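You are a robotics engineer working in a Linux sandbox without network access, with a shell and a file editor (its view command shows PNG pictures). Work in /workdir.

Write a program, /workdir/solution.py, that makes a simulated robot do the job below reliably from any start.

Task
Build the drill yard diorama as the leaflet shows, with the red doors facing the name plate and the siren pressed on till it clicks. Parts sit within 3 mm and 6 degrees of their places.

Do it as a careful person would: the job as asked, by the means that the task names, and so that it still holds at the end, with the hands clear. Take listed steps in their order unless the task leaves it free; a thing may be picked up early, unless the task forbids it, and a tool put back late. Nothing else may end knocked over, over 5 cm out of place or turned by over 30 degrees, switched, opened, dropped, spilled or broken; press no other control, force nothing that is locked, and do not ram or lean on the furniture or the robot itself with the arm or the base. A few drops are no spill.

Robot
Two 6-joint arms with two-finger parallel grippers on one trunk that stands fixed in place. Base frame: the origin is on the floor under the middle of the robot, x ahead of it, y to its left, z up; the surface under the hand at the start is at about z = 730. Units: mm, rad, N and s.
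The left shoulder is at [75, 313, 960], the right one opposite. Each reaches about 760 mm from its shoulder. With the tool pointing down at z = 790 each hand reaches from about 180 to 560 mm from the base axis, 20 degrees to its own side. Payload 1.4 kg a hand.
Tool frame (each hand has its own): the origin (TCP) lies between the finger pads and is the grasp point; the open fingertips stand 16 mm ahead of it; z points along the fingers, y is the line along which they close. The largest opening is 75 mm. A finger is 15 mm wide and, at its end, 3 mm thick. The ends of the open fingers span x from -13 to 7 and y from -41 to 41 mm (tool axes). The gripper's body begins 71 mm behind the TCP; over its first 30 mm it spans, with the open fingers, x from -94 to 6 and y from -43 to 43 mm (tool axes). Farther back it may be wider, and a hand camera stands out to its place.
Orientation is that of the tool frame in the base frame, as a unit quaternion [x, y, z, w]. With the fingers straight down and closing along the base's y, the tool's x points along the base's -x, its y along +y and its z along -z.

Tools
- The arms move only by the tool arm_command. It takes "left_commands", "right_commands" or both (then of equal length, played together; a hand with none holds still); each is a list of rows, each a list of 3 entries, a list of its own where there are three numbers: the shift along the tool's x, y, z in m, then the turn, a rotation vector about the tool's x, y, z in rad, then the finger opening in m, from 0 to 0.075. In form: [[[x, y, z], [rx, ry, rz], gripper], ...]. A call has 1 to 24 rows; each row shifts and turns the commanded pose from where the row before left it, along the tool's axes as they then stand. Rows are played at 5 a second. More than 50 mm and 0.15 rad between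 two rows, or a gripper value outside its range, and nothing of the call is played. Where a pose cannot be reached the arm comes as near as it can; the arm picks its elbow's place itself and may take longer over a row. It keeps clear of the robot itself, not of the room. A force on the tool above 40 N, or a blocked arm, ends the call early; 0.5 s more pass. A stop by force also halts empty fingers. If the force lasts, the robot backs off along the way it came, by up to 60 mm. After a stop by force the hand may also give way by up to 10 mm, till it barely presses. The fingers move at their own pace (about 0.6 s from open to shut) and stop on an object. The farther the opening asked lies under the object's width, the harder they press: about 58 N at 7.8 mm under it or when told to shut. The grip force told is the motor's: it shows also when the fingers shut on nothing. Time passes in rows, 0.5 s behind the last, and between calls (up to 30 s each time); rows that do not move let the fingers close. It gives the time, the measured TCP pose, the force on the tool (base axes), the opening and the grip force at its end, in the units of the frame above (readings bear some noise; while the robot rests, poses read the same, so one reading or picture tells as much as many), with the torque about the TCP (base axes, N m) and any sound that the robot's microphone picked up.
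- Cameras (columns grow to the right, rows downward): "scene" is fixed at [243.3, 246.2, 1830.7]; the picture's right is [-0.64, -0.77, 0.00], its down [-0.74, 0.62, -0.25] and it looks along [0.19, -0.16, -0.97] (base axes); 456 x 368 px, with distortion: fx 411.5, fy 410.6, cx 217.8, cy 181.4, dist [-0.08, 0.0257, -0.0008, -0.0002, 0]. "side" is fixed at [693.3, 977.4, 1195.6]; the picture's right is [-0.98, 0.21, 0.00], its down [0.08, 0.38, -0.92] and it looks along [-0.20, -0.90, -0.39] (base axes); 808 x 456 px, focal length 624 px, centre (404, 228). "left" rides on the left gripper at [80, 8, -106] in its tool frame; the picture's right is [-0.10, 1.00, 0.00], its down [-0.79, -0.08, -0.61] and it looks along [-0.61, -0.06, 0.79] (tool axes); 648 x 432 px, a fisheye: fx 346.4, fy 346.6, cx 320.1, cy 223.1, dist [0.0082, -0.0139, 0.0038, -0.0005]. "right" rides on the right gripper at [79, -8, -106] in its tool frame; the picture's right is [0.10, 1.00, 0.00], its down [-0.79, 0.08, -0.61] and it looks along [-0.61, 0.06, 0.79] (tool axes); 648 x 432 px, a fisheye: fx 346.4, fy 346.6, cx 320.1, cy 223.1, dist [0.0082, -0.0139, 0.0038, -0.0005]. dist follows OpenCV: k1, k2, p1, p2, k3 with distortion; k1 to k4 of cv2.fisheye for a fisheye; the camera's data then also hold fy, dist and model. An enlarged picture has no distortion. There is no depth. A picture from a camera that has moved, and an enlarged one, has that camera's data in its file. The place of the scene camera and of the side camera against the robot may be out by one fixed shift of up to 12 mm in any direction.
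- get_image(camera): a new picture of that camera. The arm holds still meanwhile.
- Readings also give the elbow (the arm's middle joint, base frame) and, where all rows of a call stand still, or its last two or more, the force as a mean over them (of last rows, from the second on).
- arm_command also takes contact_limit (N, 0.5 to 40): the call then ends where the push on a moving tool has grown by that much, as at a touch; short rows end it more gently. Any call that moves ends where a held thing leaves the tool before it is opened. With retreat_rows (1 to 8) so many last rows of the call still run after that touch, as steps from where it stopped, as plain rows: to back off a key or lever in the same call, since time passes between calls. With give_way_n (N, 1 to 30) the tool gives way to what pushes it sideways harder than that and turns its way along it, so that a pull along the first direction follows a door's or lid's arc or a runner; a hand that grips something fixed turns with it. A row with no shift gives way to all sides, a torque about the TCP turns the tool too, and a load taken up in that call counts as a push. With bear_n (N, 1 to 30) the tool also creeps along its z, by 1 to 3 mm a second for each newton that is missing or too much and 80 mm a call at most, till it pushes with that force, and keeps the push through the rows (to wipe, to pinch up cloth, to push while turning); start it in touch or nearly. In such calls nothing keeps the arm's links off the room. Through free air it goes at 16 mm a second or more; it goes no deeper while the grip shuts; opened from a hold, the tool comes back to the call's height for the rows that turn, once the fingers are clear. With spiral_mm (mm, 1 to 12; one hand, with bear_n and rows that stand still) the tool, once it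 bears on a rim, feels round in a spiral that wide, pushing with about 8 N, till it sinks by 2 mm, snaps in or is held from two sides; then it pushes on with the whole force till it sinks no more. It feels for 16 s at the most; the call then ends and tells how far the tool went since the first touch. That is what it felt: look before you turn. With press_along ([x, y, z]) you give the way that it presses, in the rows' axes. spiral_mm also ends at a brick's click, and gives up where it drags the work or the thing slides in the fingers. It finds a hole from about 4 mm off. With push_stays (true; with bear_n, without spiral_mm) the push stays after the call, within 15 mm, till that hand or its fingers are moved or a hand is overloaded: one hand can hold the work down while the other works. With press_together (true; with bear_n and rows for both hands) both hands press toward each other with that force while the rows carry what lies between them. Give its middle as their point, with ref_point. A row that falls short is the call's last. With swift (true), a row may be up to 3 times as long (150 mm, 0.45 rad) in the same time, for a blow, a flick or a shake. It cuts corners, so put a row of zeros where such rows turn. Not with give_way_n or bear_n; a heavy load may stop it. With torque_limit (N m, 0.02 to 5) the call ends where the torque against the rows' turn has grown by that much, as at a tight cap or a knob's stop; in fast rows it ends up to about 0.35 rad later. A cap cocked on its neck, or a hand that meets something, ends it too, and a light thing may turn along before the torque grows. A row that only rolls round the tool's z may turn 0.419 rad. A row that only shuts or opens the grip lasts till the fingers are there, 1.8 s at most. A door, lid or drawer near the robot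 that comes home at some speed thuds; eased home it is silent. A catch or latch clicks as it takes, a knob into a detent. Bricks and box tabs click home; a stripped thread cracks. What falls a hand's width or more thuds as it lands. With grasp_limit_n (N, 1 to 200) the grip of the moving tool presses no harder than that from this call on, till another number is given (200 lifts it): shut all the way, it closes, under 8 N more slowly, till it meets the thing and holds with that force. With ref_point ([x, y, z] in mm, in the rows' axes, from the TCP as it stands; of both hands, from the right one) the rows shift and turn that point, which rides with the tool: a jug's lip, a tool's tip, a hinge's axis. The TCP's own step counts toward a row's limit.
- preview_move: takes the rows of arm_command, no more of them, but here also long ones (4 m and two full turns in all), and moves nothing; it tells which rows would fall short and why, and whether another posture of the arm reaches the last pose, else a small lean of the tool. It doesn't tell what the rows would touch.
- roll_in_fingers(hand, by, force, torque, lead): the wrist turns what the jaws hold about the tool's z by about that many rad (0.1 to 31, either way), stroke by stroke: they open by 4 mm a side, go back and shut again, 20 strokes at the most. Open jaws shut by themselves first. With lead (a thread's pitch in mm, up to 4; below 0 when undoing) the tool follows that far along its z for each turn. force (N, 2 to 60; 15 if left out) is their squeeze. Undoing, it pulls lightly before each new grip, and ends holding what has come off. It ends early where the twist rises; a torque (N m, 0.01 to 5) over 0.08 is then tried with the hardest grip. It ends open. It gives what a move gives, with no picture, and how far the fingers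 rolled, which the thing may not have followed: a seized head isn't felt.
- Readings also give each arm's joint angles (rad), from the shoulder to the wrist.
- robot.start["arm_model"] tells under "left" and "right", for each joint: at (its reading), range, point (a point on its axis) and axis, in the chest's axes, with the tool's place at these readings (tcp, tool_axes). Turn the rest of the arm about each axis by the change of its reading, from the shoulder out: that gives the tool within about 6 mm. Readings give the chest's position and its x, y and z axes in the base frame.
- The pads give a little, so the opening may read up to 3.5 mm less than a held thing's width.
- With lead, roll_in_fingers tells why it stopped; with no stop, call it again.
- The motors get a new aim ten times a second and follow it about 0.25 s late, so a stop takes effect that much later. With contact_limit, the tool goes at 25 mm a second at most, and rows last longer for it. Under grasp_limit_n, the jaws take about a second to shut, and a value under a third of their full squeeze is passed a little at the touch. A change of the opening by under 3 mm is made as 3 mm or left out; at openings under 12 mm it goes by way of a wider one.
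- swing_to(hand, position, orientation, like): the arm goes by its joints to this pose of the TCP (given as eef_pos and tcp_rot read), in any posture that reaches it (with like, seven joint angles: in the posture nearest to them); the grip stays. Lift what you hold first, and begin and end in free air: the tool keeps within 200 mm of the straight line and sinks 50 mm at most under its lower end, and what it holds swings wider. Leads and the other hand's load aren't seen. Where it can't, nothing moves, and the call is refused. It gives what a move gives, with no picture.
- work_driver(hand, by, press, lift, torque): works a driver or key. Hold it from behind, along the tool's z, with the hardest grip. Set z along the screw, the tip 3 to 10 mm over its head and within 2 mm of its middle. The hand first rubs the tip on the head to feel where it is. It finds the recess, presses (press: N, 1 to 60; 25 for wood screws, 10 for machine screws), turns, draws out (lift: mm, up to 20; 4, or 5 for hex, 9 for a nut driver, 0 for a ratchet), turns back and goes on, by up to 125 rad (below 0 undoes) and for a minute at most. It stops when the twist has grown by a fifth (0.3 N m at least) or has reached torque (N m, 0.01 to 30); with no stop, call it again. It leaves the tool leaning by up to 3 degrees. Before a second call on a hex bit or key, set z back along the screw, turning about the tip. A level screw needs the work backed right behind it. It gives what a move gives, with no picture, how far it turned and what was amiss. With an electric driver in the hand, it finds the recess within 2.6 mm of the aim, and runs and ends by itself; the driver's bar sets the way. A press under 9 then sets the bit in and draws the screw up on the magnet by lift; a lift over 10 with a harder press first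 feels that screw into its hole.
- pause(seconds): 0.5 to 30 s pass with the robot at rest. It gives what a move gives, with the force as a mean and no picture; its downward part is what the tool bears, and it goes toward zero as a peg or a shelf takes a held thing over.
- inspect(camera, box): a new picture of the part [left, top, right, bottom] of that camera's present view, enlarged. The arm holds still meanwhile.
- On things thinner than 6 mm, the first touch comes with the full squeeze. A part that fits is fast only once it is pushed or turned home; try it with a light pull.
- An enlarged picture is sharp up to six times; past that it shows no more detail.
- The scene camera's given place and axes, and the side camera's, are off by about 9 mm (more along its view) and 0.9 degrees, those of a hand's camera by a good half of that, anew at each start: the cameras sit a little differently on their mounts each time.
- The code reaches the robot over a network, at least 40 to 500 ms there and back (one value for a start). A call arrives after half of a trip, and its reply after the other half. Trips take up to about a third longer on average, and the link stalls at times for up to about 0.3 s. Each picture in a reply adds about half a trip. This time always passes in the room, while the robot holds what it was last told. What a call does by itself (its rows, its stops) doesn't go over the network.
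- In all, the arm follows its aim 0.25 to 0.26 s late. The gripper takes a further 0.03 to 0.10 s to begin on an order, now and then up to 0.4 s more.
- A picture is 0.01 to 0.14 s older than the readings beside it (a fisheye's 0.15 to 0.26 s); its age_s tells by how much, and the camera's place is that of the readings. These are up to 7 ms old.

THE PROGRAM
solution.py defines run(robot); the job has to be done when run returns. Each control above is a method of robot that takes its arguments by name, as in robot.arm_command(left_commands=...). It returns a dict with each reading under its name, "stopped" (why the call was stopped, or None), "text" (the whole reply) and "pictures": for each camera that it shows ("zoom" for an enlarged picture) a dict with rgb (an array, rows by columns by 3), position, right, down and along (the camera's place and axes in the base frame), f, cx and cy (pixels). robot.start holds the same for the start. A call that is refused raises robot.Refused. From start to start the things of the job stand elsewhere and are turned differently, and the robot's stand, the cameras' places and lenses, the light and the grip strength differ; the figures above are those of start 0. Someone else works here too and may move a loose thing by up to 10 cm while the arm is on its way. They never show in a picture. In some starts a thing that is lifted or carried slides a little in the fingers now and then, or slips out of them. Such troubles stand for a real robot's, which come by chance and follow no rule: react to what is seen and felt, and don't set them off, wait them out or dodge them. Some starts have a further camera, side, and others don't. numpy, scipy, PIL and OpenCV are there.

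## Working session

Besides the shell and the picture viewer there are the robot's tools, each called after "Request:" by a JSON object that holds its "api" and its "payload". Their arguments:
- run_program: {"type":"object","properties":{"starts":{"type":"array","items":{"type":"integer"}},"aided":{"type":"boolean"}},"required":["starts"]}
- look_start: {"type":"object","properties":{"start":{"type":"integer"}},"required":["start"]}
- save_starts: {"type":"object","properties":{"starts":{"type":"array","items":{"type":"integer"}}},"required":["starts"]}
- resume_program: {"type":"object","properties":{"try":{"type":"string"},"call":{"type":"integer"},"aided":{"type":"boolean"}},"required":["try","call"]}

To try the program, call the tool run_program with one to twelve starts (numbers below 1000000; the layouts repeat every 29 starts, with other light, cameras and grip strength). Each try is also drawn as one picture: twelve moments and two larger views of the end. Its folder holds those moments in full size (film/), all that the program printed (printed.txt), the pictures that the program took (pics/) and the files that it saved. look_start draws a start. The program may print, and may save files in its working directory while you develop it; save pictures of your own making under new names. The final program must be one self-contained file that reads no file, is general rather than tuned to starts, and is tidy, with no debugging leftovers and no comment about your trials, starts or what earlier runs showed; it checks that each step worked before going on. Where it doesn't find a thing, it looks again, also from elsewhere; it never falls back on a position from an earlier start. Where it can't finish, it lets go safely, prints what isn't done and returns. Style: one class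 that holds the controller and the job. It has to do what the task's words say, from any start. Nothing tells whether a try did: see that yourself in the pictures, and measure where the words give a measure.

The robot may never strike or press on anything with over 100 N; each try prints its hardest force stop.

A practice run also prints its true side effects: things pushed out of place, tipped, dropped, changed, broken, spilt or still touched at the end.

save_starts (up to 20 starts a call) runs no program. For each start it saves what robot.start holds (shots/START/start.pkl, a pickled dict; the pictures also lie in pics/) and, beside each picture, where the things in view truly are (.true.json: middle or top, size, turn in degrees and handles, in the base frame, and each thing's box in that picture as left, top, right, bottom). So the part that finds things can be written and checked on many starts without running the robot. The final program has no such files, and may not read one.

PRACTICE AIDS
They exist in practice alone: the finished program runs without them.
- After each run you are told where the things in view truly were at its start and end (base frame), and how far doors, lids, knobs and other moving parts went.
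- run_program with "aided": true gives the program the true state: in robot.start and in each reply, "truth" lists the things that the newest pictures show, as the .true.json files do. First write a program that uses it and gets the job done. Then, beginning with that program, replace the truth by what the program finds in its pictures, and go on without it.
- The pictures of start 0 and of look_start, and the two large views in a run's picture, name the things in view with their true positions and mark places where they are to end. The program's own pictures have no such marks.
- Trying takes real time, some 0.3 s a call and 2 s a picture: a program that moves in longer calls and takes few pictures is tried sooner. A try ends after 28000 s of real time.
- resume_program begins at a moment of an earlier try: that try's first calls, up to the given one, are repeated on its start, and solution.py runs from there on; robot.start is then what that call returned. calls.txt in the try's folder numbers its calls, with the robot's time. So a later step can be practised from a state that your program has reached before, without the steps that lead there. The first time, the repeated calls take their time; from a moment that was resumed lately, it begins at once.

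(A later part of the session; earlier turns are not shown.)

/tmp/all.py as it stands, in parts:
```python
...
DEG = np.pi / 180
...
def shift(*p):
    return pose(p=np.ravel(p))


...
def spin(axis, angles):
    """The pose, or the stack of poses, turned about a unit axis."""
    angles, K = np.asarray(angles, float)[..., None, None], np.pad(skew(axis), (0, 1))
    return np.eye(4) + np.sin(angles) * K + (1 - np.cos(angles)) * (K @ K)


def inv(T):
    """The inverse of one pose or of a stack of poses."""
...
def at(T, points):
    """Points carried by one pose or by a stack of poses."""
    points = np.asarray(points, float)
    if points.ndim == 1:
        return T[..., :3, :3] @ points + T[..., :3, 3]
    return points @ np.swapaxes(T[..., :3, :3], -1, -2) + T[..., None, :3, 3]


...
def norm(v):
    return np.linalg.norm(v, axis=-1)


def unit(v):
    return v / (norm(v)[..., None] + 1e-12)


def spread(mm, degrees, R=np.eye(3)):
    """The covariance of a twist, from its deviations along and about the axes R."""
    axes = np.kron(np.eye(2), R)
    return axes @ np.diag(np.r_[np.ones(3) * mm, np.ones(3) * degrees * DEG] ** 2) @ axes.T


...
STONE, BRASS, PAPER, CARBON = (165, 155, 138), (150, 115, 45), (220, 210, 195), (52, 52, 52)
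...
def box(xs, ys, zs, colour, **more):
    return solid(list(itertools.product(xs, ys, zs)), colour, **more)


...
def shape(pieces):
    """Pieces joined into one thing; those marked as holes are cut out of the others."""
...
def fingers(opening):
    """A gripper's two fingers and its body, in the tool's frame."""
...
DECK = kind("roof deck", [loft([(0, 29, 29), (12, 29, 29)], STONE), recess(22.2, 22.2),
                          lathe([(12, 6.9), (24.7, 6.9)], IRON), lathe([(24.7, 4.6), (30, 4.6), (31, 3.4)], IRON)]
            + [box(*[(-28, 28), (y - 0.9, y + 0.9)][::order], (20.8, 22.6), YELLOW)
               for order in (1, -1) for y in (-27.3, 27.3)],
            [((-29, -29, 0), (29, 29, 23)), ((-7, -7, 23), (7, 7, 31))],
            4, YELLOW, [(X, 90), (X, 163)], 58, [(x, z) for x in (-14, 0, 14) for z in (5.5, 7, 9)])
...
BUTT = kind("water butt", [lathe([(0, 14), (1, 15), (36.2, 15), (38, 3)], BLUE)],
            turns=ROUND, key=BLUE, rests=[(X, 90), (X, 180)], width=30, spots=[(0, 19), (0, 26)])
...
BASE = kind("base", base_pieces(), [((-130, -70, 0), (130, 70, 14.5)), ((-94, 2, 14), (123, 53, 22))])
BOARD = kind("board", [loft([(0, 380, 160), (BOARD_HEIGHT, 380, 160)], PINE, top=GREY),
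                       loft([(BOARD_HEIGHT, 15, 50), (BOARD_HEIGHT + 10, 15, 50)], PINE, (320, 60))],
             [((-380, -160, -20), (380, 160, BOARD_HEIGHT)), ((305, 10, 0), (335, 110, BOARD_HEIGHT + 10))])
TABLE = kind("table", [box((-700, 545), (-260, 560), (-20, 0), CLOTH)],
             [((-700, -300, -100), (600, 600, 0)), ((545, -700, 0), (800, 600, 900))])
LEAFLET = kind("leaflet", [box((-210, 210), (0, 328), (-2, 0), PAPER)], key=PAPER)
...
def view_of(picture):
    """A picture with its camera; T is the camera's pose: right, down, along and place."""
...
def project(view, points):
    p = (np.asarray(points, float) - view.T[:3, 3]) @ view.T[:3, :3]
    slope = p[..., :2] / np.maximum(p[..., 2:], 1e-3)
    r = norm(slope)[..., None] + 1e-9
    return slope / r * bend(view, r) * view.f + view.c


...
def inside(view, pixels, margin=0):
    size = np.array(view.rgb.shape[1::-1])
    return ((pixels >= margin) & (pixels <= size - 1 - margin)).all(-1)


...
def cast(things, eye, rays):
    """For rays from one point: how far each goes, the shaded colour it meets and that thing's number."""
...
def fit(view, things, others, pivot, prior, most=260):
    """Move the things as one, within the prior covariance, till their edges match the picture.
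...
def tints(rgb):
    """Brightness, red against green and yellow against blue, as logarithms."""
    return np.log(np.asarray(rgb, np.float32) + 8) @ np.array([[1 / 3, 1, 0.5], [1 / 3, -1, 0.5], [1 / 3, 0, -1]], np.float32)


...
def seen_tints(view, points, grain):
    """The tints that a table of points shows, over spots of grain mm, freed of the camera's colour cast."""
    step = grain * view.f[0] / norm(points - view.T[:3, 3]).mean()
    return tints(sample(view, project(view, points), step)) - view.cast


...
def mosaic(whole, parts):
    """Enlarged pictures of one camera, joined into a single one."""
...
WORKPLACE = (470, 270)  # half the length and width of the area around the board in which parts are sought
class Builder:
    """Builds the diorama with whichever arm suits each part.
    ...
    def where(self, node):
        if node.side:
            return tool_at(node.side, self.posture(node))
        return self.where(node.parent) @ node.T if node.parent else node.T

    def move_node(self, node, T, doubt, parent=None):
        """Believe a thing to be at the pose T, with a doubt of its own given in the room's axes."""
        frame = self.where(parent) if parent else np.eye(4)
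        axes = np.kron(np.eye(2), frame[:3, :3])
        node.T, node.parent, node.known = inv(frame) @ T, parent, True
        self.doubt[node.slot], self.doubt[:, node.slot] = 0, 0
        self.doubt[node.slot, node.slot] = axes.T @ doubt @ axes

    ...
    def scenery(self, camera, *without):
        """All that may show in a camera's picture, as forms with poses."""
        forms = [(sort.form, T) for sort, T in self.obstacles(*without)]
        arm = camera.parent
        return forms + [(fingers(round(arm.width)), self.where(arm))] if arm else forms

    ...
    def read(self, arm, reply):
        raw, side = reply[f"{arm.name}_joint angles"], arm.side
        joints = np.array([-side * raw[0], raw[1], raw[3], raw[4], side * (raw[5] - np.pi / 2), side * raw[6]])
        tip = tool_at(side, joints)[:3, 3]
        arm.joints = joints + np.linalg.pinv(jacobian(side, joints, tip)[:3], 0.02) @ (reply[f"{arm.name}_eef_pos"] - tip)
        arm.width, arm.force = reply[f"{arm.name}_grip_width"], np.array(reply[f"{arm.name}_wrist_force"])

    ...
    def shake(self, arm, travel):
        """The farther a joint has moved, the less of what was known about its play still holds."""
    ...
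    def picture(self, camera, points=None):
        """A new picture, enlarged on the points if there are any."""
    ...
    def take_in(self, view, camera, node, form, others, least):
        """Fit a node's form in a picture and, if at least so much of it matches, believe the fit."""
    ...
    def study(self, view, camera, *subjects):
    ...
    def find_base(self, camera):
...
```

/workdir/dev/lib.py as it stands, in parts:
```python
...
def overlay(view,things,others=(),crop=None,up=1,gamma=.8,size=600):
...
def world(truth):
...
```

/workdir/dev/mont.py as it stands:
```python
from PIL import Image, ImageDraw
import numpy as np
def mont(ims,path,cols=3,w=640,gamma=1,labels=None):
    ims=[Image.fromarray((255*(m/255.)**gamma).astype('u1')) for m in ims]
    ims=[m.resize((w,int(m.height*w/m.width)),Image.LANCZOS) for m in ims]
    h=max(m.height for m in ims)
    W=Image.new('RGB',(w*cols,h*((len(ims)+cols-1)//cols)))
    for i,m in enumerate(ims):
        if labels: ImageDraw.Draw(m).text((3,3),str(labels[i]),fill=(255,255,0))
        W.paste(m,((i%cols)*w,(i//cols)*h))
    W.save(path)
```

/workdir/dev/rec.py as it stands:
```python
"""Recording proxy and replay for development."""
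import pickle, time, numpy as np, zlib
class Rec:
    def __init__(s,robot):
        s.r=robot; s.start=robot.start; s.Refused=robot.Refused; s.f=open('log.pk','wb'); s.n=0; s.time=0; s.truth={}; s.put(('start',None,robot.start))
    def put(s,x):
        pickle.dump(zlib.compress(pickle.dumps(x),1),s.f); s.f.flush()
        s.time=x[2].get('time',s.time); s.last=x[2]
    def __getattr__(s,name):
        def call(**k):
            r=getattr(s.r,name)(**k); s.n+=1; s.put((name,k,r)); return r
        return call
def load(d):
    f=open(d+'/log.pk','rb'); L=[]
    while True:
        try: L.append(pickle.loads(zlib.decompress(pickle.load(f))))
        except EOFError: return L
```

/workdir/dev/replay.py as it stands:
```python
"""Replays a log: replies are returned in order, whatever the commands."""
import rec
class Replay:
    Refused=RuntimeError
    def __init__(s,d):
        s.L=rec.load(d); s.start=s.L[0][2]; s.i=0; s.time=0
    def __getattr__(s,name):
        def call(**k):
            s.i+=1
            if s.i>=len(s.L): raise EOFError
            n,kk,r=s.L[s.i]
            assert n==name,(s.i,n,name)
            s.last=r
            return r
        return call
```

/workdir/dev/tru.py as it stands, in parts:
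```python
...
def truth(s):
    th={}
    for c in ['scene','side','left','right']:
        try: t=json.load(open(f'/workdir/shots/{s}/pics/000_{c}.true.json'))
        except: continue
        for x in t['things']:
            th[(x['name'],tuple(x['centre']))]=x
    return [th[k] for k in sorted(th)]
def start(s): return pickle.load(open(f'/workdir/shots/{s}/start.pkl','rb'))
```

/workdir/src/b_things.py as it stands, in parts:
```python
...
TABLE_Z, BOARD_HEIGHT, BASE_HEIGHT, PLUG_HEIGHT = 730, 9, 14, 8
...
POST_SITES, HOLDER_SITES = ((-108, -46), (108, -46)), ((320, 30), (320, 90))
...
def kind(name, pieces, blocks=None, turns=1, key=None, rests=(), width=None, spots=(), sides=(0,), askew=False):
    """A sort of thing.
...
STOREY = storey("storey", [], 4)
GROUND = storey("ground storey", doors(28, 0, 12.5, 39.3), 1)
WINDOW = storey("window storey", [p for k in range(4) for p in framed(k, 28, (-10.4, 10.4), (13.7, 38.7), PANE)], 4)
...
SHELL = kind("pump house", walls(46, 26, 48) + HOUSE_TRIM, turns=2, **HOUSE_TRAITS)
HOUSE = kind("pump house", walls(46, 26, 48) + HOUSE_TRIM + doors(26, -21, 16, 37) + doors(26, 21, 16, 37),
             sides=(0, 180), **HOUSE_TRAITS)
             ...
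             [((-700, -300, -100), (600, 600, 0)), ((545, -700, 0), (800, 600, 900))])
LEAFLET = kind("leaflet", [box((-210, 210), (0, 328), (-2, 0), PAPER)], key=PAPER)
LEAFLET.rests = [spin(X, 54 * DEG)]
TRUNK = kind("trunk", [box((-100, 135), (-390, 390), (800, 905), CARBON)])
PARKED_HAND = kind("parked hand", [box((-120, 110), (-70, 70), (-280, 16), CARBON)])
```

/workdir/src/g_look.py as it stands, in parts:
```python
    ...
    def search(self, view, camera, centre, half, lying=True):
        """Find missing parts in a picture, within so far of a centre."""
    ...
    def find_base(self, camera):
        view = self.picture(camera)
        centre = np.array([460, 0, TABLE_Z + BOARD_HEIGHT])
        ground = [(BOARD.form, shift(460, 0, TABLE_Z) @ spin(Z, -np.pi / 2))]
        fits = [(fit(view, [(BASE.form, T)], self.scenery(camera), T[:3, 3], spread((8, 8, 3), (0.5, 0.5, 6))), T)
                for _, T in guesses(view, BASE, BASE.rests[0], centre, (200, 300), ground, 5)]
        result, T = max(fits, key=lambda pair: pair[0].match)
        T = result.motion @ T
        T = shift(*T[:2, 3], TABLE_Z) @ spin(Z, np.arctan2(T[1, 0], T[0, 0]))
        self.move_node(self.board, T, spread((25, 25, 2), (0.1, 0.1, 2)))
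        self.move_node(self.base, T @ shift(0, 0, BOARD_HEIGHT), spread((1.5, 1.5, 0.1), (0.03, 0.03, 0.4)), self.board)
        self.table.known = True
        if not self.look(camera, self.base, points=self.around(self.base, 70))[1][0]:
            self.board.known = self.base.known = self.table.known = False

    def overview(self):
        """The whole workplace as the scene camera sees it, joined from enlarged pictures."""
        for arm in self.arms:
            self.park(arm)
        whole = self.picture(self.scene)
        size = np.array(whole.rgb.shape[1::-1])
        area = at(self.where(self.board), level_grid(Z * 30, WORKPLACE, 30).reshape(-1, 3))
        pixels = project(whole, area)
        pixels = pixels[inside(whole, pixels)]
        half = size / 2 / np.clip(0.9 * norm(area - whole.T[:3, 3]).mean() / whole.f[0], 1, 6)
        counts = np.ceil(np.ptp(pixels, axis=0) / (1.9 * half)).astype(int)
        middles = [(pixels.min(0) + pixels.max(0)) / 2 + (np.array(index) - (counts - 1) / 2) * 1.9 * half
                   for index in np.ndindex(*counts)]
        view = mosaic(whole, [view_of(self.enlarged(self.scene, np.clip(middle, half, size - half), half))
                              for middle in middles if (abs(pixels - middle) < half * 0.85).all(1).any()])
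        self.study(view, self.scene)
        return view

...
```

```bash
cd /workdir; cat > /tmp/r2.py <<'E'
exec(open('/workdir/dev/lib.py').read())
import replay,os
def feed(d,zsd=None):
    r=replay.Replay(d); b=Builder(r); L=r.L
    i=1
    while L[i][0]=='arm_command':
        for arm in b.arms:b.read(arm,L[i][2])
        i+=1
    r.i=i-1; b.find_base(b.scene)
    if zsd: b.doubt[b.board.slot.start+2,b.board.slot.start+2]+=zsd**2
    while r.i<len(L)-1:
        n,k,rep=L[r.i+1]
        if n=='arm_command':
            r.i+=1
            for arm in b.arms:
                q=arm.joints; b.read(arm,rep); b.shake(arm,abs(arm.joints-q))
        elif k['camera']=='scene': r.i+=1
        else:
            arm=[a for a in b.arms if a.name==k['camera']][0]
            view=b.picture(arm.camera)
            b.take_in(view, arm.camera, arm, fingers(round(arm.width)), b.scenery(b.scene), 0.25)
            b.study(view,arm.camera)
    return b,r
R=[]
for d in sorted(glob.glob('/workdir/runs/010*')):
    b,r=feed(d,15)
    t=[x for x in r.start['truth'] if x['name']=='diorama base'][0]
    row=np.r_[b.where(b.base)[:3,3]-t['centre']+[0,0,11]]
    for a in b.arms: row=np.r_[row,a.errors[:6]/DEG,a.camera.T[:3,3]-a.camera.mount[:3,3]]
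    R.append(row); print(d[-8:],row.round(1))
print(np.mean(R,0).round(1)); print(np.std(R,0).round(1))
E
time python3 /tmp/r2.py
```

```text
0_start1 [ 8.   4.3 -5.8  1.   0.3  0.3 -1.9 -0.2  0.1  1.5  1.2  2.2  0.1  0.4  0.2 -2.5 -0.  -1.  12.2  1.  -5.5]
_start11 [-0.1 -4.1 -8.6 -0.7  0.8  0.5 -1.4  1.7  1.4  0.7 -4.5  4.7 -0.8  0.9  0.7  0.2 -1.1 -0.5  2.2  1.5  3.1]
_start13 [ 1.6 -3.1 -7.5  0.5  0.9  0.2 -0.7 -0.4  2.2  7.5 -6.1  0.5 -0.4 -0.5  2.  -3.   0.2  2.   2.7  8.2  0.2]
_start14 [ 2.9 11.8 -4.9  2.5  0.7  0.1  0.9 -0.9 -0.4 -1.3  3.   4.7  0.9  0.2  0.1 -2.9  0.4 -2.3  2.5  3.  -3.2]
_start17 [-1.5 -5.4 -6.1 -1.1  0.1  1.1 -1.7  0.8 -0.   6.5  4.4 -0.3 -0.3  0.5  0.5  0.5 -1.1 -0.1 -2.4 -1.   5.8]
_start20 [-5.8 -0.6 -7.7 -0.4  0.1  1.5 -1.2 -0.1 -2.5  4.9  1.7 -4.  -1.5  1.5  0.2  1.8  1.7 -0.8 -2.7  4.6  3.6]
_start21 [ 1.5 -0.4 -6.3  0.5  0.7  0.4 -0.6 -0.6 -0.5  0.4 -2.6  8.6  0.6  0.7 -0.5 -0.3 -2.2  1.5  6.8 -4.2 -1.3]
_start26 [ -2.2 -12.9  -3.   -2.1  -3.3   4.4  -5.    1.2  -1.2  -1.3   1.1  13.8  -2.5  -0.3   1.8   2.1   1.8   3.4   4.1  -2.4  -5.5]
_start28 [-8.3 -7.9 -6.2 -1.1  0.5  0.5  0.3  0.4 -1.2 -0.6  1.2  0.4 -0.9 -0.1  2.2  1.2 -0.8 -1.4  3.7  1.1 -3.2]
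0_start6 [ 5.4 -3.1 -7.4 -0.4  0.4  0.6 -2.2  1.2  2.4 -1.6 -0.5 -1.2 -0.8  0.1  1.1 -1.4  0.6 -1.4  7.7  2.4 -1.1]
0_start8 [-2.1 -1.8 -4.1 -0.4 -0.2  0.8 -1.   0.3 -1.4 -3.2  0.3  3.2 -0.3  0.9 -0.6  1.8 -0.9  1.   6.9  2.1  2.8]
0_start9 [ 6.6 -2.  -7.1 -0.8  0.6  0.  -2.1  1.5 -1.1 -6.9 -1.7 14.1  0.  -0.   1.1 -2.7 -1.6 -2.4 -0.2 -3.1  2.7]
[ 0.5 -2.1 -6.2 -0.2  0.1  0.9 -1.4  0.4 -0.2  0.5 -0.2  3.9 -0.5  0.4  0.7 -0.4 -0.3 -0.2  3.6  1.1 -0.1]
[4.7 5.8 1.5 1.1 1.1 1.1 1.4 0.8 1.4 4.  2.9 5.5 0.9 0.5 0.9 1.9 1.2 1.7 4.1 3.3 3.6]
real	0m18.615s
user	0m35.025s
sys	0m0.620s
```

```bash
cd /workdir; sed -i 's/spread((25, 25, 2), (0.1, 0.1, 2))/spread((25, 25, 5), (0.1, 0.1, 2))/' src/g_look.py
cat > dev/ov.py <<'E'
import replay,os
def overview_of(d):
    r=replay.Replay(d); b=Builder(r); L=r.L; i=1
    while L[i][0]=='arm_command':
        for arm in b.arms:b.read(arm,L[i][2])
        i+=1
    r.i=i-1; b.find_base(b.scene)
    whole=view_of(L[r.i+1][2]['pictures']['scene']); whole.T=b.where(b.scene); whole.cast=b.scene.lens.cast
    parts=[]; r.i+=1
    while L[r.i+1][0]=='inspect': r.i+=1; parts.append(view_of(L[r.i][2]['pictures']['zoom']))
    v=mosaic(whole,parts); b.study(v,b.scene)
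    return b,r,v
def true_things(b,truth):
    W=world(truth); B=[T for k,T in W if k is BASE][0]; M=b.where(b.base)@inv(B)
    return [(k,M@T) for k,T in W if k.width],M
LOGS=sorted(glob.glob('/workdir/runs/010*'))+['/workdir/runs/009_start%d'%k for k in (0,3,4)]
E
cat > /tmp/l1.py <<'E'
exec(open('/workdir/dev/lib.py').read()); exec(open('/workdir/dev/ov.py').read())
ims=[]
for d in LOGS:
    b,r,v=overview_of(d); t0=time.time()
    fits=[]
    for x in (-120,-60,0,60):
        T=b.where(b.board)@shift(x,225,0)@LEAFLET.rests[0]
        f=fit(v,[(LEAFLET.form,T)],b.scenery(b.scene),T[:3,3],spread((12,35,1),(.1,1,6)))
        fits.append((f.match,f.edges,f.motion@T))
    m,e,T=max(fits,key=lambda f:f[0])
    tl=[t for t in tru.truth(int(d.split('start')[1])) if 'leaflet' in t['name']]
    loc=inv(b.where(b.board))@T
    print(d[-7:],v.rgb.shape,['%.2f'%f[0] for f in fits],int(e),loc[:3,3].round(),round(np.arctan2(T[1,0],T[0,0])/DEG),at(T,LEAFLET.middle).round(),tl and (tl[0]['centre'],tl[0]['yaw']),'%.1f'%(time.time()-t0))
    ims.append(overlay(v,[(LEAFLET.form,T)]))
mont(ims,'/tmp/a.png',5,380)
E
python3 /tmp/l1.py
```

```text
_start1 (731, 1223, 3) ['0.28', '0.34', '0.62', '0.62'] 242 [ 50. 221.   4.] -90 [717.  50. 877.] ([728.0, 52.0, 863.0], -90.0) 0.1
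start11 (724, 1229, 3) ['0.69', '0.68', '0.66', '0.22'] 242 [-72. 241.   5.] -96 [739.  62. 877.] [] 0.1
start13 (987, 1216, 3) ['0.18', '0.35', '0.50', '0.52'] 242 [ 38. 228.  -6.] -97 [702.  11. 868.] [] 0.1
start14 (858, 899, 3) ['0.13', '0.44', '0.43', '0.43'] 224 [  1. 228.   4.] -88 [762.  99. 874.] [] 0.1
start17 (979, 894, 3) ['0.44', '0.44', '0.56', '0.13'] 223 [-102.  210.   -7.] -87 [740. 175. 864.] [] 0.1
start20 (883, 1087, 3) ['0.40', '0.41', '0.47', '0.54'] 242 [-33. 220.   0.] -86 [759.  33. 873.] [] 0.1
start21 (944, 1204, 3) ['0.13', '0.39', '0.39', '0.38'] 218 [ -1. 221.   5.] -89 [772.  43. 877.] [] 0.1
start26 (723, 1287, 3) ['0.70', '0.70', '0.70', '0.24'] 242 [-81. 225.   4.] -91 [761. 181. 876.] [] 0.1
start28 (979, 1244, 3) ['0.39', '0.39', '0.39', '0.39'] 241 [-16. 228.   4.] -94 [763. 106. 877.] [] 0.1
_start6 (971, 1219, 3) ['0.10', '0.34', '0.33', '0.45'] 230 [ 23. 194.  -3.] -89 [748.  70. 859.] [] 0.1
_start8 (926, 1266, 3) ['0.21', '0.22', '0.35', '0.21'] 242 [ 33. 245.   1.] -103 [775. -50. 872.] [] 0.1
_start9 (1001, 890, 3) ['0.52', '0.52', '0.53', '0.55'] 242 [-63. 236.   2.] -88 [723. 179. 873.] [] 0.1
_start0 (929, 1140, 3) ['0.19', '0.43', '0.42', '0.42'] 223 [ -0. 241.   4.] -87 [838. 117. 880.] [] 0.1
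_start3 (983, 1222, 3) ['0.27', '0.54', '0.55', '0.28'] 242 [-57. 224.  -0.] -104 [803. 129. 871.] [] 0.1
_start4 (991, 1233, 3) ['0.18', '0.41', '0.41', '0.42'] 224 [-12. 224.   4.] -90 [764. 116. 879.] [] 0.1
```

View /tmp/a.png

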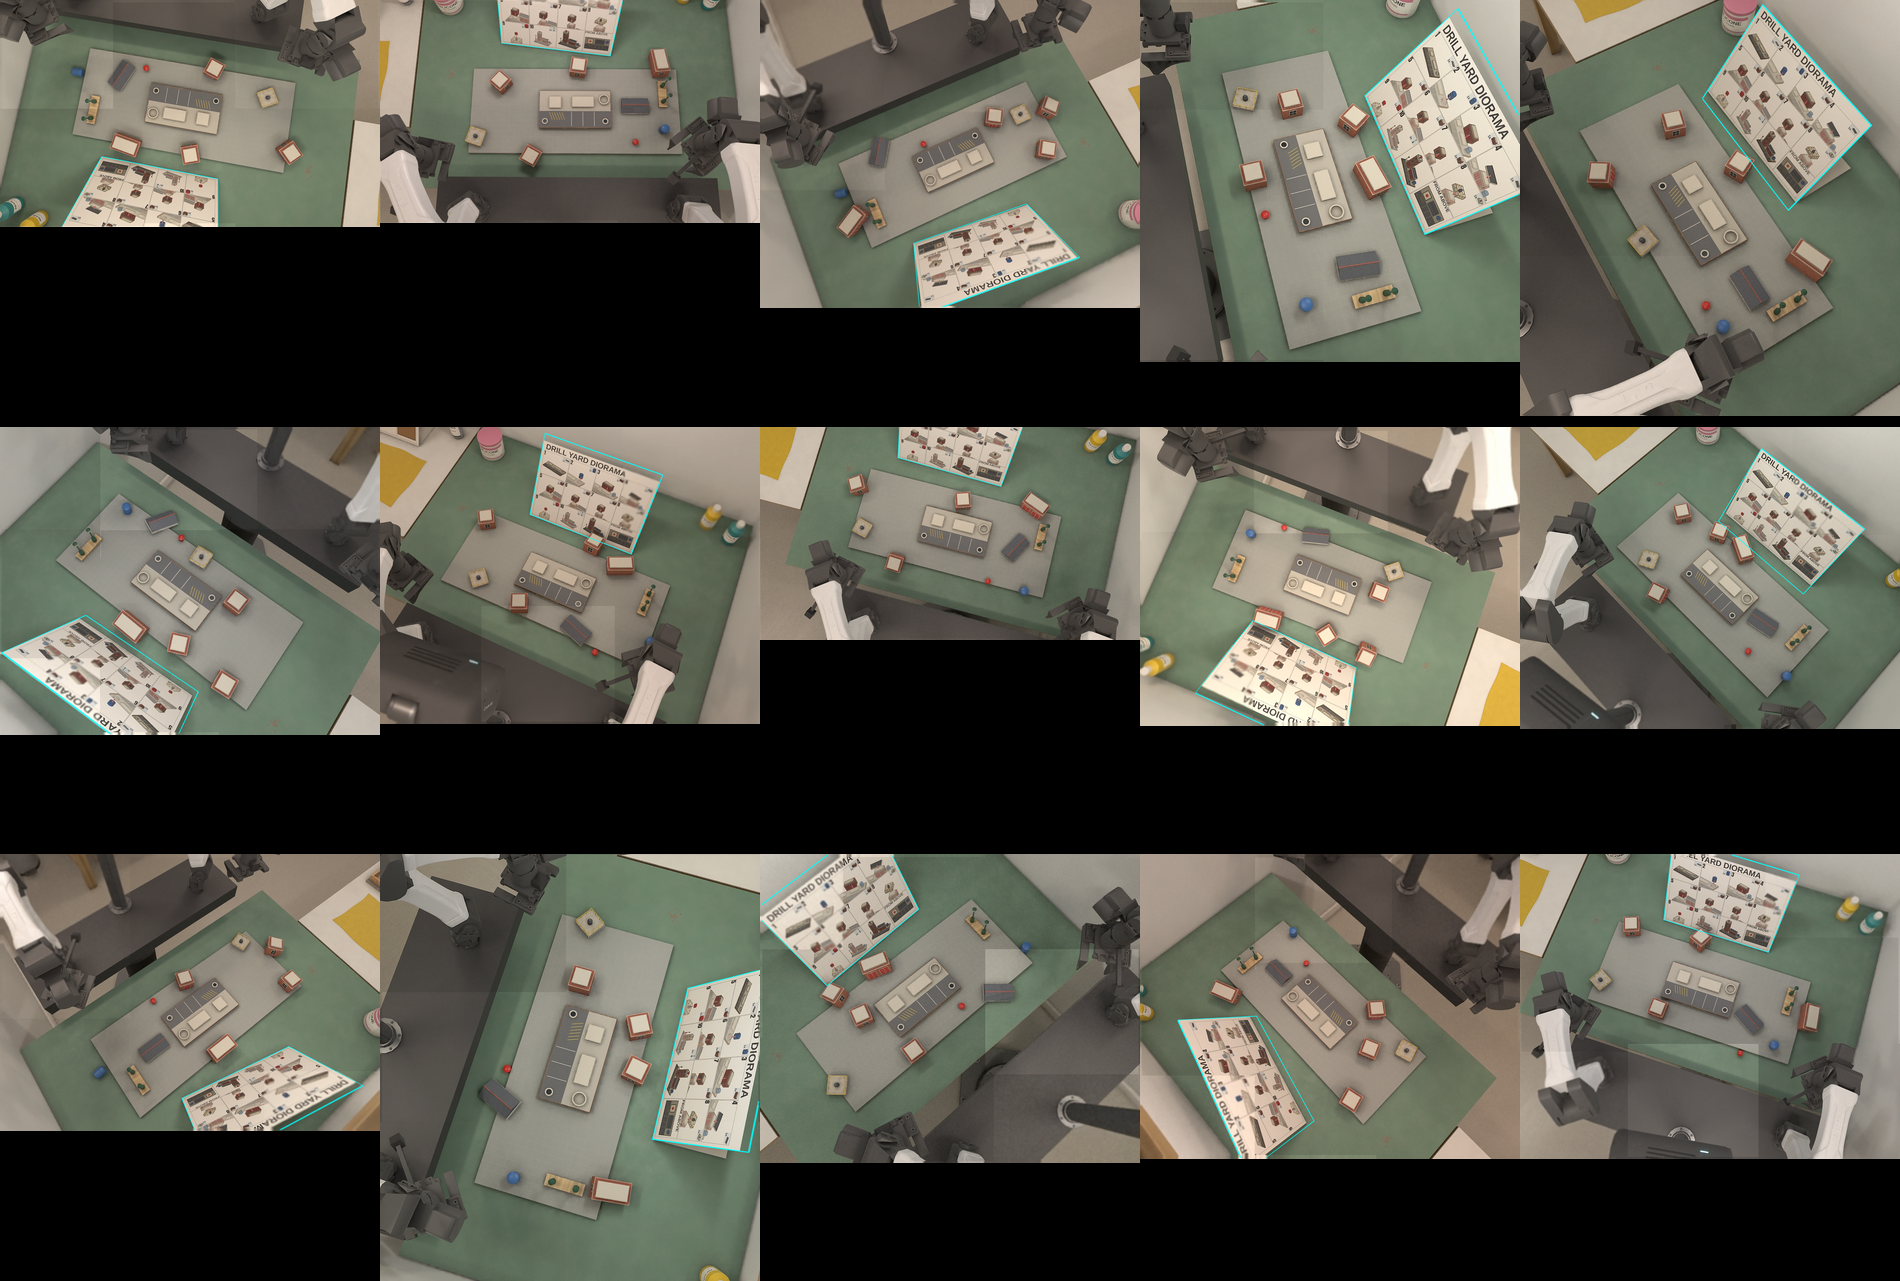

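```bash
cd /workdir; cat > /tmp/l2.py <<'E'
exec(open('/workdir/dev/lib.py').read()); exec(open('/workdir/dev/ov.py').read())
S=[overview_of(d) for d in LOGS]
for W,Ln,tilt in [(210,297,63),(210,297,58),(210,307,60),(210,297,66),(207,297,62),(213,297,62),(210,315,58),(210,290,62)]:
    form=shape([box((-W,W),(0,Ln),(-2,0),PAPER)]); out=[]
    for b,r,v in S:
        fits=[]
        for x in (-120,-60,0,60):
            T=b.where(b.board)@shift(x,245,0)@spin(X,tilt*DEG)
            f=fit(v,[(form,T)],b.scenery(b.scene),T[:3,3],spread((12,35,2),(.1,2,6)))
            fits.append((f.match,f.edges,f.motion@T))
        m,e,T=max(fits,key=lambda f:f[0]); loc=inv(b.where(b.board))@T
        out.append([m,loc[1,3],loc[2,3],np.arcsin(loc[2,1])/DEG])
    print(W,Ln,tilt,np.mean(out,0),np.std(out,0),np.min(out,0)[0])
print([t for t in tru.truth(1) if 'leaflet' in t['name']])
E
python3 /tmp/l2.py
```

```text
210 297 63 [  0.61 231.22   6.47  59.59] [0.07 8.92 6.1  0.83] 0.40533651660583675
210 297 58 [  0.62 231.7    8.19  59.38] [0.05 8.4  1.93 0.61] 0.5522583880769264
210 307 60 [  0.62 233.58   1.39  61.25] [0.05 7.85 2.35 0.72] 0.5563977305116851
210 297 66 [  0.58 231.76   5.09  60.  ] [ 0.09 12.05  6.94  1.45] 0.38745104038148964
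207 297 62 [  0.6  227.87  17.61  60.71] [ 0.07 10.25  7.03  1.54] 0.40314048781377204
213 297 62 [  0.57 238.51  -1.71  59.2 ] [0.1  7.13 2.54 1.06] 0.3169630437258147
210 315 58 [  0.61 227.23  -3.34  60.38] [0.04 8.48 4.48 0.44] 0.5345465207085797
210 290 62 [  0.59 230.49   7.86  58.26] [0.08 8.74 6.49 1.88] 0.4148126490157441
[{'name': 'diorama leaflet', 'centre': [728.0, 52.0, 863.0], 'size': [420.0, 193.0, 265.0], 'yaw': -90.0, 'tilt': 0, 'foot_top_z': [730.0, 995.0], 'box': [248, 284, 502, 461]}]
```

```bash
cd /workdir; python3 - <<'E'
p='src/b_things.py'; s=open(p).read()
s=s.replace('''LEAFLET = kind("leaflet", [box((-210, 210), (0, 328), (-2, 0), PAPER)], key=PAPER)
LEAFLET.rests = [spin(X, 54 * DEG)]
''','''LEAFLET = kind("leaflet", [box((-210, 210), (0, 307), (-2, 0), PAPER)])
LEAFLET_SITE = shift(0, 233, 0) @ spin(X, 60 * DEG)  # about where it leans, in the board's frame
''')
open(p,'w').write(s)
p='src/g_look.py'; s=open(p).read()
s=s.replace('''    def overview(self):''','''    def find_leaflet(self, view, camera):
        """The leaflet is in the arms' way, and its pictures must not be taken for parts."""
        starts = [self.where(self.board) @ shift(x, 0, 0) @ LEAFLET_SITE for x in range(-120, 121, 60)]
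        others, prior = self.scenery(camera, self.leaflet), spread((12, 35, 2), (0.1, 1, 6))
        result, T = max(((fit(view, [(LEAFLET.form, T)], others, T[:3, 3], prior), T) for T in starts),
                        key=lambda pair: pair[0].match * min(pair[0].edges, 100))
        if result.match > 0.35:
            self.move_node(self.leaflet, result.motion @ T, spread(5, 1), self.board)

    def overview(self):''')
open(p,'w').write(s)
E
cat > /tmp/s1.py <<'E'
exec(open('/workdir/dev/lib.py').read()); exec(open('/workdir/dev/ov.py').read())
ims=[]
def plain(k): return STOREY if k is GROUND or k is WINDOW else SHELL if k is HOUSE else k
for d in LOGS:
    b,r,v=overview_of(d); t0=time.time()
    b.find_leaflet(v,b.scene)
    for p,s in zip(b.parts[-2:],HOLDER_SITES): p.hints=[b.where(b.board)@shift(*s,BOARD_HEIGHT)]
    rated=[]; rate0=b.rate
    def rate(view,sort,T,others):
        s,T=rate0(view,sort,T,others); rated.append((sort,s,T)); return s,T
    b.rate=rate
    b.search(v,b.scene,b.where(b.board)[:3,3],WORKPLACE[::-1])
    TT,M=true_things(b,r.start['truth']); msg=''
    for k,T in TT:
        c=[(s,U) for so,s,U in rated if so is plain(k) and norm(at(U,k.middle)-at(T,k.middle))<12]
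        f=[p for p in b.parts if p.known and p.plain is plain(k) and norm(at(b.where(p),k.middle)-at(T,k.middle))<12]
        msg+=' %s %s%s'%(k.name[:4],'%.2f'%max(s for s,_ in c) if c else '--','' if f else '!')
    bad=[(round(s,2),so.name[:4]) for so,s,U in rated if s>.08 and not any(so is plain(k) and norm(at(U,k.middle)-at(T,k.middle))<15 for k,T in TT)]
    print(d[-2:],msg,'%.0fs'%(time.time()-t0),len(rated),'BAD',sorted(bad)[::-1][:4])
    ims.append(overlay(v,[(p.sort.form,b.where(p)) for p in b.parts if p.known]))
mont(ims,'/tmp/a.png',5,380)
E
python3 /tmp/s1.py
```

```text
t1  grou --! wind 0.37! wind --! roof --! pump 0.38! roof 0.40 wate 0.21 lant 0.20 lant 0.24 sire 0.20 3s 37 BAD [(np.float64(0.23), 'stor'), (np.float64(0.23), 'stor'), (np.float64(0.13), 'pump'), (np.float64(0.13), 'pump')]
11  grou 0.39 wind --! wind 0.35! roof --! pump 0.36 roof 0.38! wate 0.14! lant 0.15! lant 0.15! sire 0.16 4s 48 BAD [(np.float64(0.23), 'stor'), (np.float64(0.22), 'stor'), (np.float64(0.14), 'pump'), (np.float64(0.13), 'pump')]
13  grou 0.31! wind 0.26 wind 0.31! roof --! pump 0.31! roof 0.33! wate 0.17 lant 0.15! lant 0.19 sire 0.25 4s 49 BAD [(np.float64(0.22), 'stor'), (np.float64(0.21), 'stor'), (np.float64(0.12), 'pump'), (np.float64(0.12), 'pump')]
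14  grou 0.42! wind 0.31 wind 0.30 roof --! pump 0.34 roof 0.38 wate 0.18 lant 0.24 lant 0.19 sire 0.18 3s 33 BAD [(np.float64(0.24), 'stor'), (np.float64(0.24), 'stor'), (np.float64(0.15), 'pump'), (np.float64(0.15), 'pump')]
17  grou 0.32! wind 0.29! wind 0.29! roof --! pump 0.35 roof 0.31! wate 0.14! lant 0.17 lant 0.18 sire 0.28 4s 40 BAD [(np.float64(0.23), 'stor'), (np.float64(0.16), 'stor'), (np.float64(0.15), 'pump'), (np.float64(0.13), 'pump')]
20  grou 0.42 wind 0.37 wind 0.40 roof --! pump 0.37 roof 0.31! wate 0.23 lant 0.23 lant 0.21 sire 0.17 3s 36 BAD [(np.float64(0.15), 'stor'), (np.float64(0.14), 'stor'), (np.float64(0.14), 'pump'), (np.float64(0.13), 'pump')]
21  grou --! wind 0.19 wind 0.28! roof --! pump --! roof 0.31 wate 0.01! lant 0.14! lant 0.14! sire 0.25 4s 50 BAD [(np.float64(0.23), 'stor'), (np.float64(0.23), 'stor'), (np.float64(0.14), 'pump'), (np.float64(0.13), 'pump')]
26  grou --! wind 0.29! wind --! roof --! pump --! roof 0.37 wate 0.16! lant 0.18 lant 0.16! sire 0.17 4s 47 BAD [(np.float64(0.33), 'stor'), (np.float64(0.32), 'stor'), (np.float64(0.32), 'pump'), (np.float64(0.32), 'pump')]
28  grou 0.40! wind 0.30 wind --! roof --! pump 0.33 roof 0.34! wate 0.15! lant 0.19 lant 0.19 sire 0.22 3s 41 BAD [(np.float64(0.19), 'stor'), (np.float64(0.19), 'stor'), (np.float64(0.14), 'pump'), (np.float64(0.13), 'pump')]
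t6  grou 0.39! wind 0.33 wind --! roof --! pump 0.34! roof 0.33 wate 0.17 lant 0.17 lant 0.21 sire 0.17 3s 35 BAD [(np.float64(0.21), 'stor'), (np.float64(0.2), 'stor'), (np.float64(0.13), 'pump'), (np.float64(0.13), 'pump')]
t8  grou 0.35! wind 0.31 wind 0.28 roof --! pump 0.37 roof 0.38 wate 0.17 lant 0.22 lant 0.28 sire 0.17 3s 39 BAD [(np.float64(0.22), 'stor'), (np.float64(0.18), 'stor'), (np.float64(0.13), 'pump'), (np.float64(0.12), 'pump')]
t9  grou --! wind --! wind --! roof --! pump 0.33! roof 0.23! wate 0.17 lant 0.34! lant 0.33 sire 0.25 3s 38 BAD [(np.float64(0.2), 'stor'), (np.float64(0.19), 'stor'), (np.float64(0.13), 'pump'), (np.float64(0.12), 'pump')]
t0  grou 0.41 wind 0.31! wind 0.28! roof --! pump 0.26! roof 0.30! wate 0.18 lant 0.23 lant 0.24 sire 0.18 2s 34 BAD [(np.float64(0.18), 'stor'), (np.float64(0.14), 'stor'), (np.float64(0.13), 'pump'), (np.float64(0.13), 'pump')]
t3  grou --! wind --! wind 0.37! roof --! pump 0.40 roof 0.42 wate 0.17 lant 0.20 lant 0.20 sire 0.21 3s 37 BAD [(np.float64(0.21), 'stor'), (np.float64(0.19), 'stor'), (np.float64(0.14), 'pump'), (np.float64(0.12), 'pump')]
t4  grou --! wind 0.26 wind 0.30! roof --! pump 0.32 roof 0.32! wate 0.15! lant 0.18 lant 0.20 sire 0.18 3s 37 BAD [(np.float64(0.21), 'stor'), (np.float64(0.21), 'stor'), (np.float64(0.13), 'pump'), (np.float64(0.13), 'pump')]
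```

```bash
cd /workdir; cat > /tmp/c1.py <<'E'
exec(open('/workdir/dev/lib.py').read()); exec(open('/workdir/dev/ov.py').read())
import collections
acc=collections.defaultdict(list); ims=[]; lab=[]
names={v:k for k,v in globals().items() if k.isupper() and isinstance(v,tuple) and len(v)==3 and all(isinstance(x,int) for x in v)}
for d in LOGS:
    b,r,v=overview_of(d); b.find_leaflet(v,b.scene)
    TT,M=true_things(b,r.start['truth']); others=b.scenery(b.scene); eye=v.T[:3,3]
    G=[]
    for k,T in TT:
        f=fit(v,[(k.form,T)],others,at(T,k.middle),spread(2,(7,7,2))); G.append((k,f.motion@T,f.match))
    for k,T,m in G+[(BASE,b.where(b.base),0),(TABLE,b.where(b.table),0),(BOARD,b.where(b.board),0)]:
        sp=at(T,k.form.low+np.random.rand(3000,3)*(k.form.high-k.form.low)); rays=unit(sp-eye)
        things=[(k.form,T)]+[(f,U) for f,U in others+[(g.form,U) for g,U,_ in G] if U is not T and (f is not k.form or k.width)]
        dep,col,wh=cast(things,eye,rays); ok=(wh==0)&inside(v,project(v,sp))
        if ok.sum()<30: continue
        off=seen_tints(v,sp[None,ok],1.5)[0]-tints(col[ok])
        ch=unit(col[ok])
        for c,n in names.items():
            s=ch@unit(np.array(c,float))>.9999999
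            sh=col[ok][:,0]/c[0]
            for tag,ss in (('top',s&(sh>.85)),('side',s&(sh<=.85))):
                if ss.sum()>40: acc[k.name,n,tag].append(np.r_[np.median(off[ss],0),off[ss].std(0),ss.mean()])
        acc[k.name,'match',''].append([m]*7)
        if k is DECK or k is BUTT: ims.append(overlay(v,[(k.form,T)],crop=2.5,size=160)); lab.append(d[-2:])
for key in sorted(acc):
    a=np.array(acc[key])
    if key[1]=='match': print(key[0],'match',a[:,0].mean().round(2),a[:,0].min().round(2))
    elif len(a)>4: print('  ',*key[1:],len(a),'share %.2f'%a[:,6].mean(),'off',a[:,:3].mean(0),'sd',a[:,:3].std(0),'within',a[:,3:6].mean(0))
mont(ims,'/tmp/a.png',10,160,labels=lab)
E
python3 /tmp/c1.py
```

```text
   CREAM top 15 share 0.15 off [ 0.12  0.   -0.03] sd [0.02 0.   0.  ] within [0.09 0.01 0.01]
   PAVING top 15 share 0.38 off [0.   0.01 0.02] sd [0.03 0.   0.  ] within [0.11 0.01 0.01]
   ROAD top 15 share 0.40 off [0.04 0.02 0.05] sd [0.03 0.   0.  ] within [0.07 0.03 0.06]
   WOOD top 15 share 0.02 off [ 0.2  -0.24 -0.47] sd [0.04 0.02 0.02] within [0.16 0.03 0.04]
base match 0.0 0
   GREY top 15 share 0.99 off [ 0.01 -0.   -0.  ] sd [0.01 0.   0.  ] within [0.14 0.02 0.02]
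board match 0.0 0
   BRICK side 14 share 0.09 off [ 0.16 -0.24 -0.14] sd [0.11 0.06 0.05] within [0.2  0.08 0.08]
   CREAM side 14 share 0.05 off [-0.22  0.2   0.12] sd [0.07 0.01 0.01] within [0.14 0.07 0.05]
   CREAM top 15 share 0.61 off [ 0.04  0.01 -0.02] sd [0.03 0.   0.01] within [0.12 0.05 0.03]
   DOOR side 6 share 0.02 off [ 0.34 -0.59 -0.27] sd [0.09 0.11 0.05] within [0.16 0.18 0.09]
   TILE top 15 share 0.25 off [-0.07 -0.22 -0.16] sd [0.04 0.02 0.02] within [0.14 0.1  0.08]
ground storey match 0.54 0.48
   GLASS side 8 share 0.03 off [ 0.05 -0.09 -0.24] sd [0.11 0.02 0.01] within [0.06 0.02 0.03]
   GREEN side 30 share 0.30 off [0.29 0.37 0.16] sd [0.1  0.06 0.06] within [0.17 0.12 0.1 ]
   GREEN top 30 share 0.69 off [0.16 0.19 0.04] sd [0.03 0.02 0.01] within [0.16 0.13 0.08]
lantern post match 0.62 0.5
   BRICK side 15 share 0.11 off [ 0.27 -0.23 -0.14] sd [0.08 0.08 0.07] within [0.17 0.1  0.08]
   CREAM side 15 share 0.07 off [-0.15  0.18  0.11] sd [0.06 0.02 0.01] within [0.15 0.07 0.05]
   CREAM top 15 share 0.61 off [ 0.08  0.   -0.02] sd [0.08 0.   0.01] within [0.1  0.04 0.03]
   TILE top 15 share 0.19 off [-0.01 -0.23 -0.16] sd [0.07 0.02 0.02] within [0.14 0.1  0.08]
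pump house match 0.51 0.43
   SLATE top 15 share 0.93 off [0.08 0.04 0.11] sd [0.06 0.   0.  ] within [0.06 0.06 0.05]
   TILE top 15 share 0.04 off [ 0.03 -0.34 -0.35] sd [0.05 0.01 0.02] within [0.04 0.04 0.03]
roof match 0.44 0.38
   IRON side 15 share 0.03 off [0.19 0.05 0.14] sd [0.06 0.01 0.02] within [0.23 0.03 0.07]
   IRON top 15 share 0.04 off [0.14 0.01 0.05] sd [0.06 0.01 0.01] within [0.16 0.03 0.05]
   STONE side 11 share 0.02 off [-0.17 -0.    0.  ] sd [0.06 0.01 0.01] within [0.11 0.02 0.03]
   STONE top 15 share 0.80 off [0.02 0.   0.  ] sd [0.03 0.   0.01] within [0.09 0.02 0.08]
   YELLOW side 13 share 0.02 off [ 0.43 -0.07 -0.76] sd [0.07 0.   0.03] within [0.09 0.01 0.07]
   YELLOW top 15 share 0.09 off [ 0.18 -0.07 -0.78] sd [0.04 0.   0.03] within [0.08 0.01 0.05]
roof deck match 0.47 0.39
   DOOR side 14 share 0.08 off [ 0.3  -0.54 -0.27] sd [0.08 0.06 0.05] within [0.12 0.17 0.09]
   RED top 15 share 0.87 off [ 0.14 -0.29 -0.1 ] sd [0.07 0.08 0.07] within [0.14 0.19 0.12]
siren match 0.71 0.64
   CLOTH top 15 share 1.00 off [ 0.05  0.11 -0.04] sd [0.02 0.   0.  ] within [0.24 0.09 0.06]
table match 0.0 0
   BLUE side 15 share 0.22 off [0.13 0.29 0.42] sd [0.11 0.11 0.15] within [0.11 0.07 0.12]
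   BLUE top 15 share 0.78 off [0.12 0.19 0.25] sd [0.08 0.04 0.05] within [0.1  0.08 0.09]
water butt match 0.57 0.25
   BRICK side 30 share 0.12 off [ 0.28 -0.25 -0.15] sd [0.12 0.1  0.09] within [0.19 0.11 0.1 ]
   CREAM side 30 share 0.08 off [-0.12  0.18  0.1 ] sd [0.05 0.02 0.02] within [0.15 0.07 0.05]
   CREAM top 30 share 0.55 off [ 0.14  0.   -0.03] sd [0.04 0.01 0.01] within [0.11 0.05 0.04]
   PANE side 25 share 0.04 off [0.53 0.13 0.22] sd [0.09 0.02 0.02] within [0.24 0.06 0.05]
   TILE top 30 share 0.21 off [ 0.04 -0.23 -0.17] sd [0.05 0.02 0.02] within [0.13 0.1  0.07]
window storey match 0.5 0.38
```

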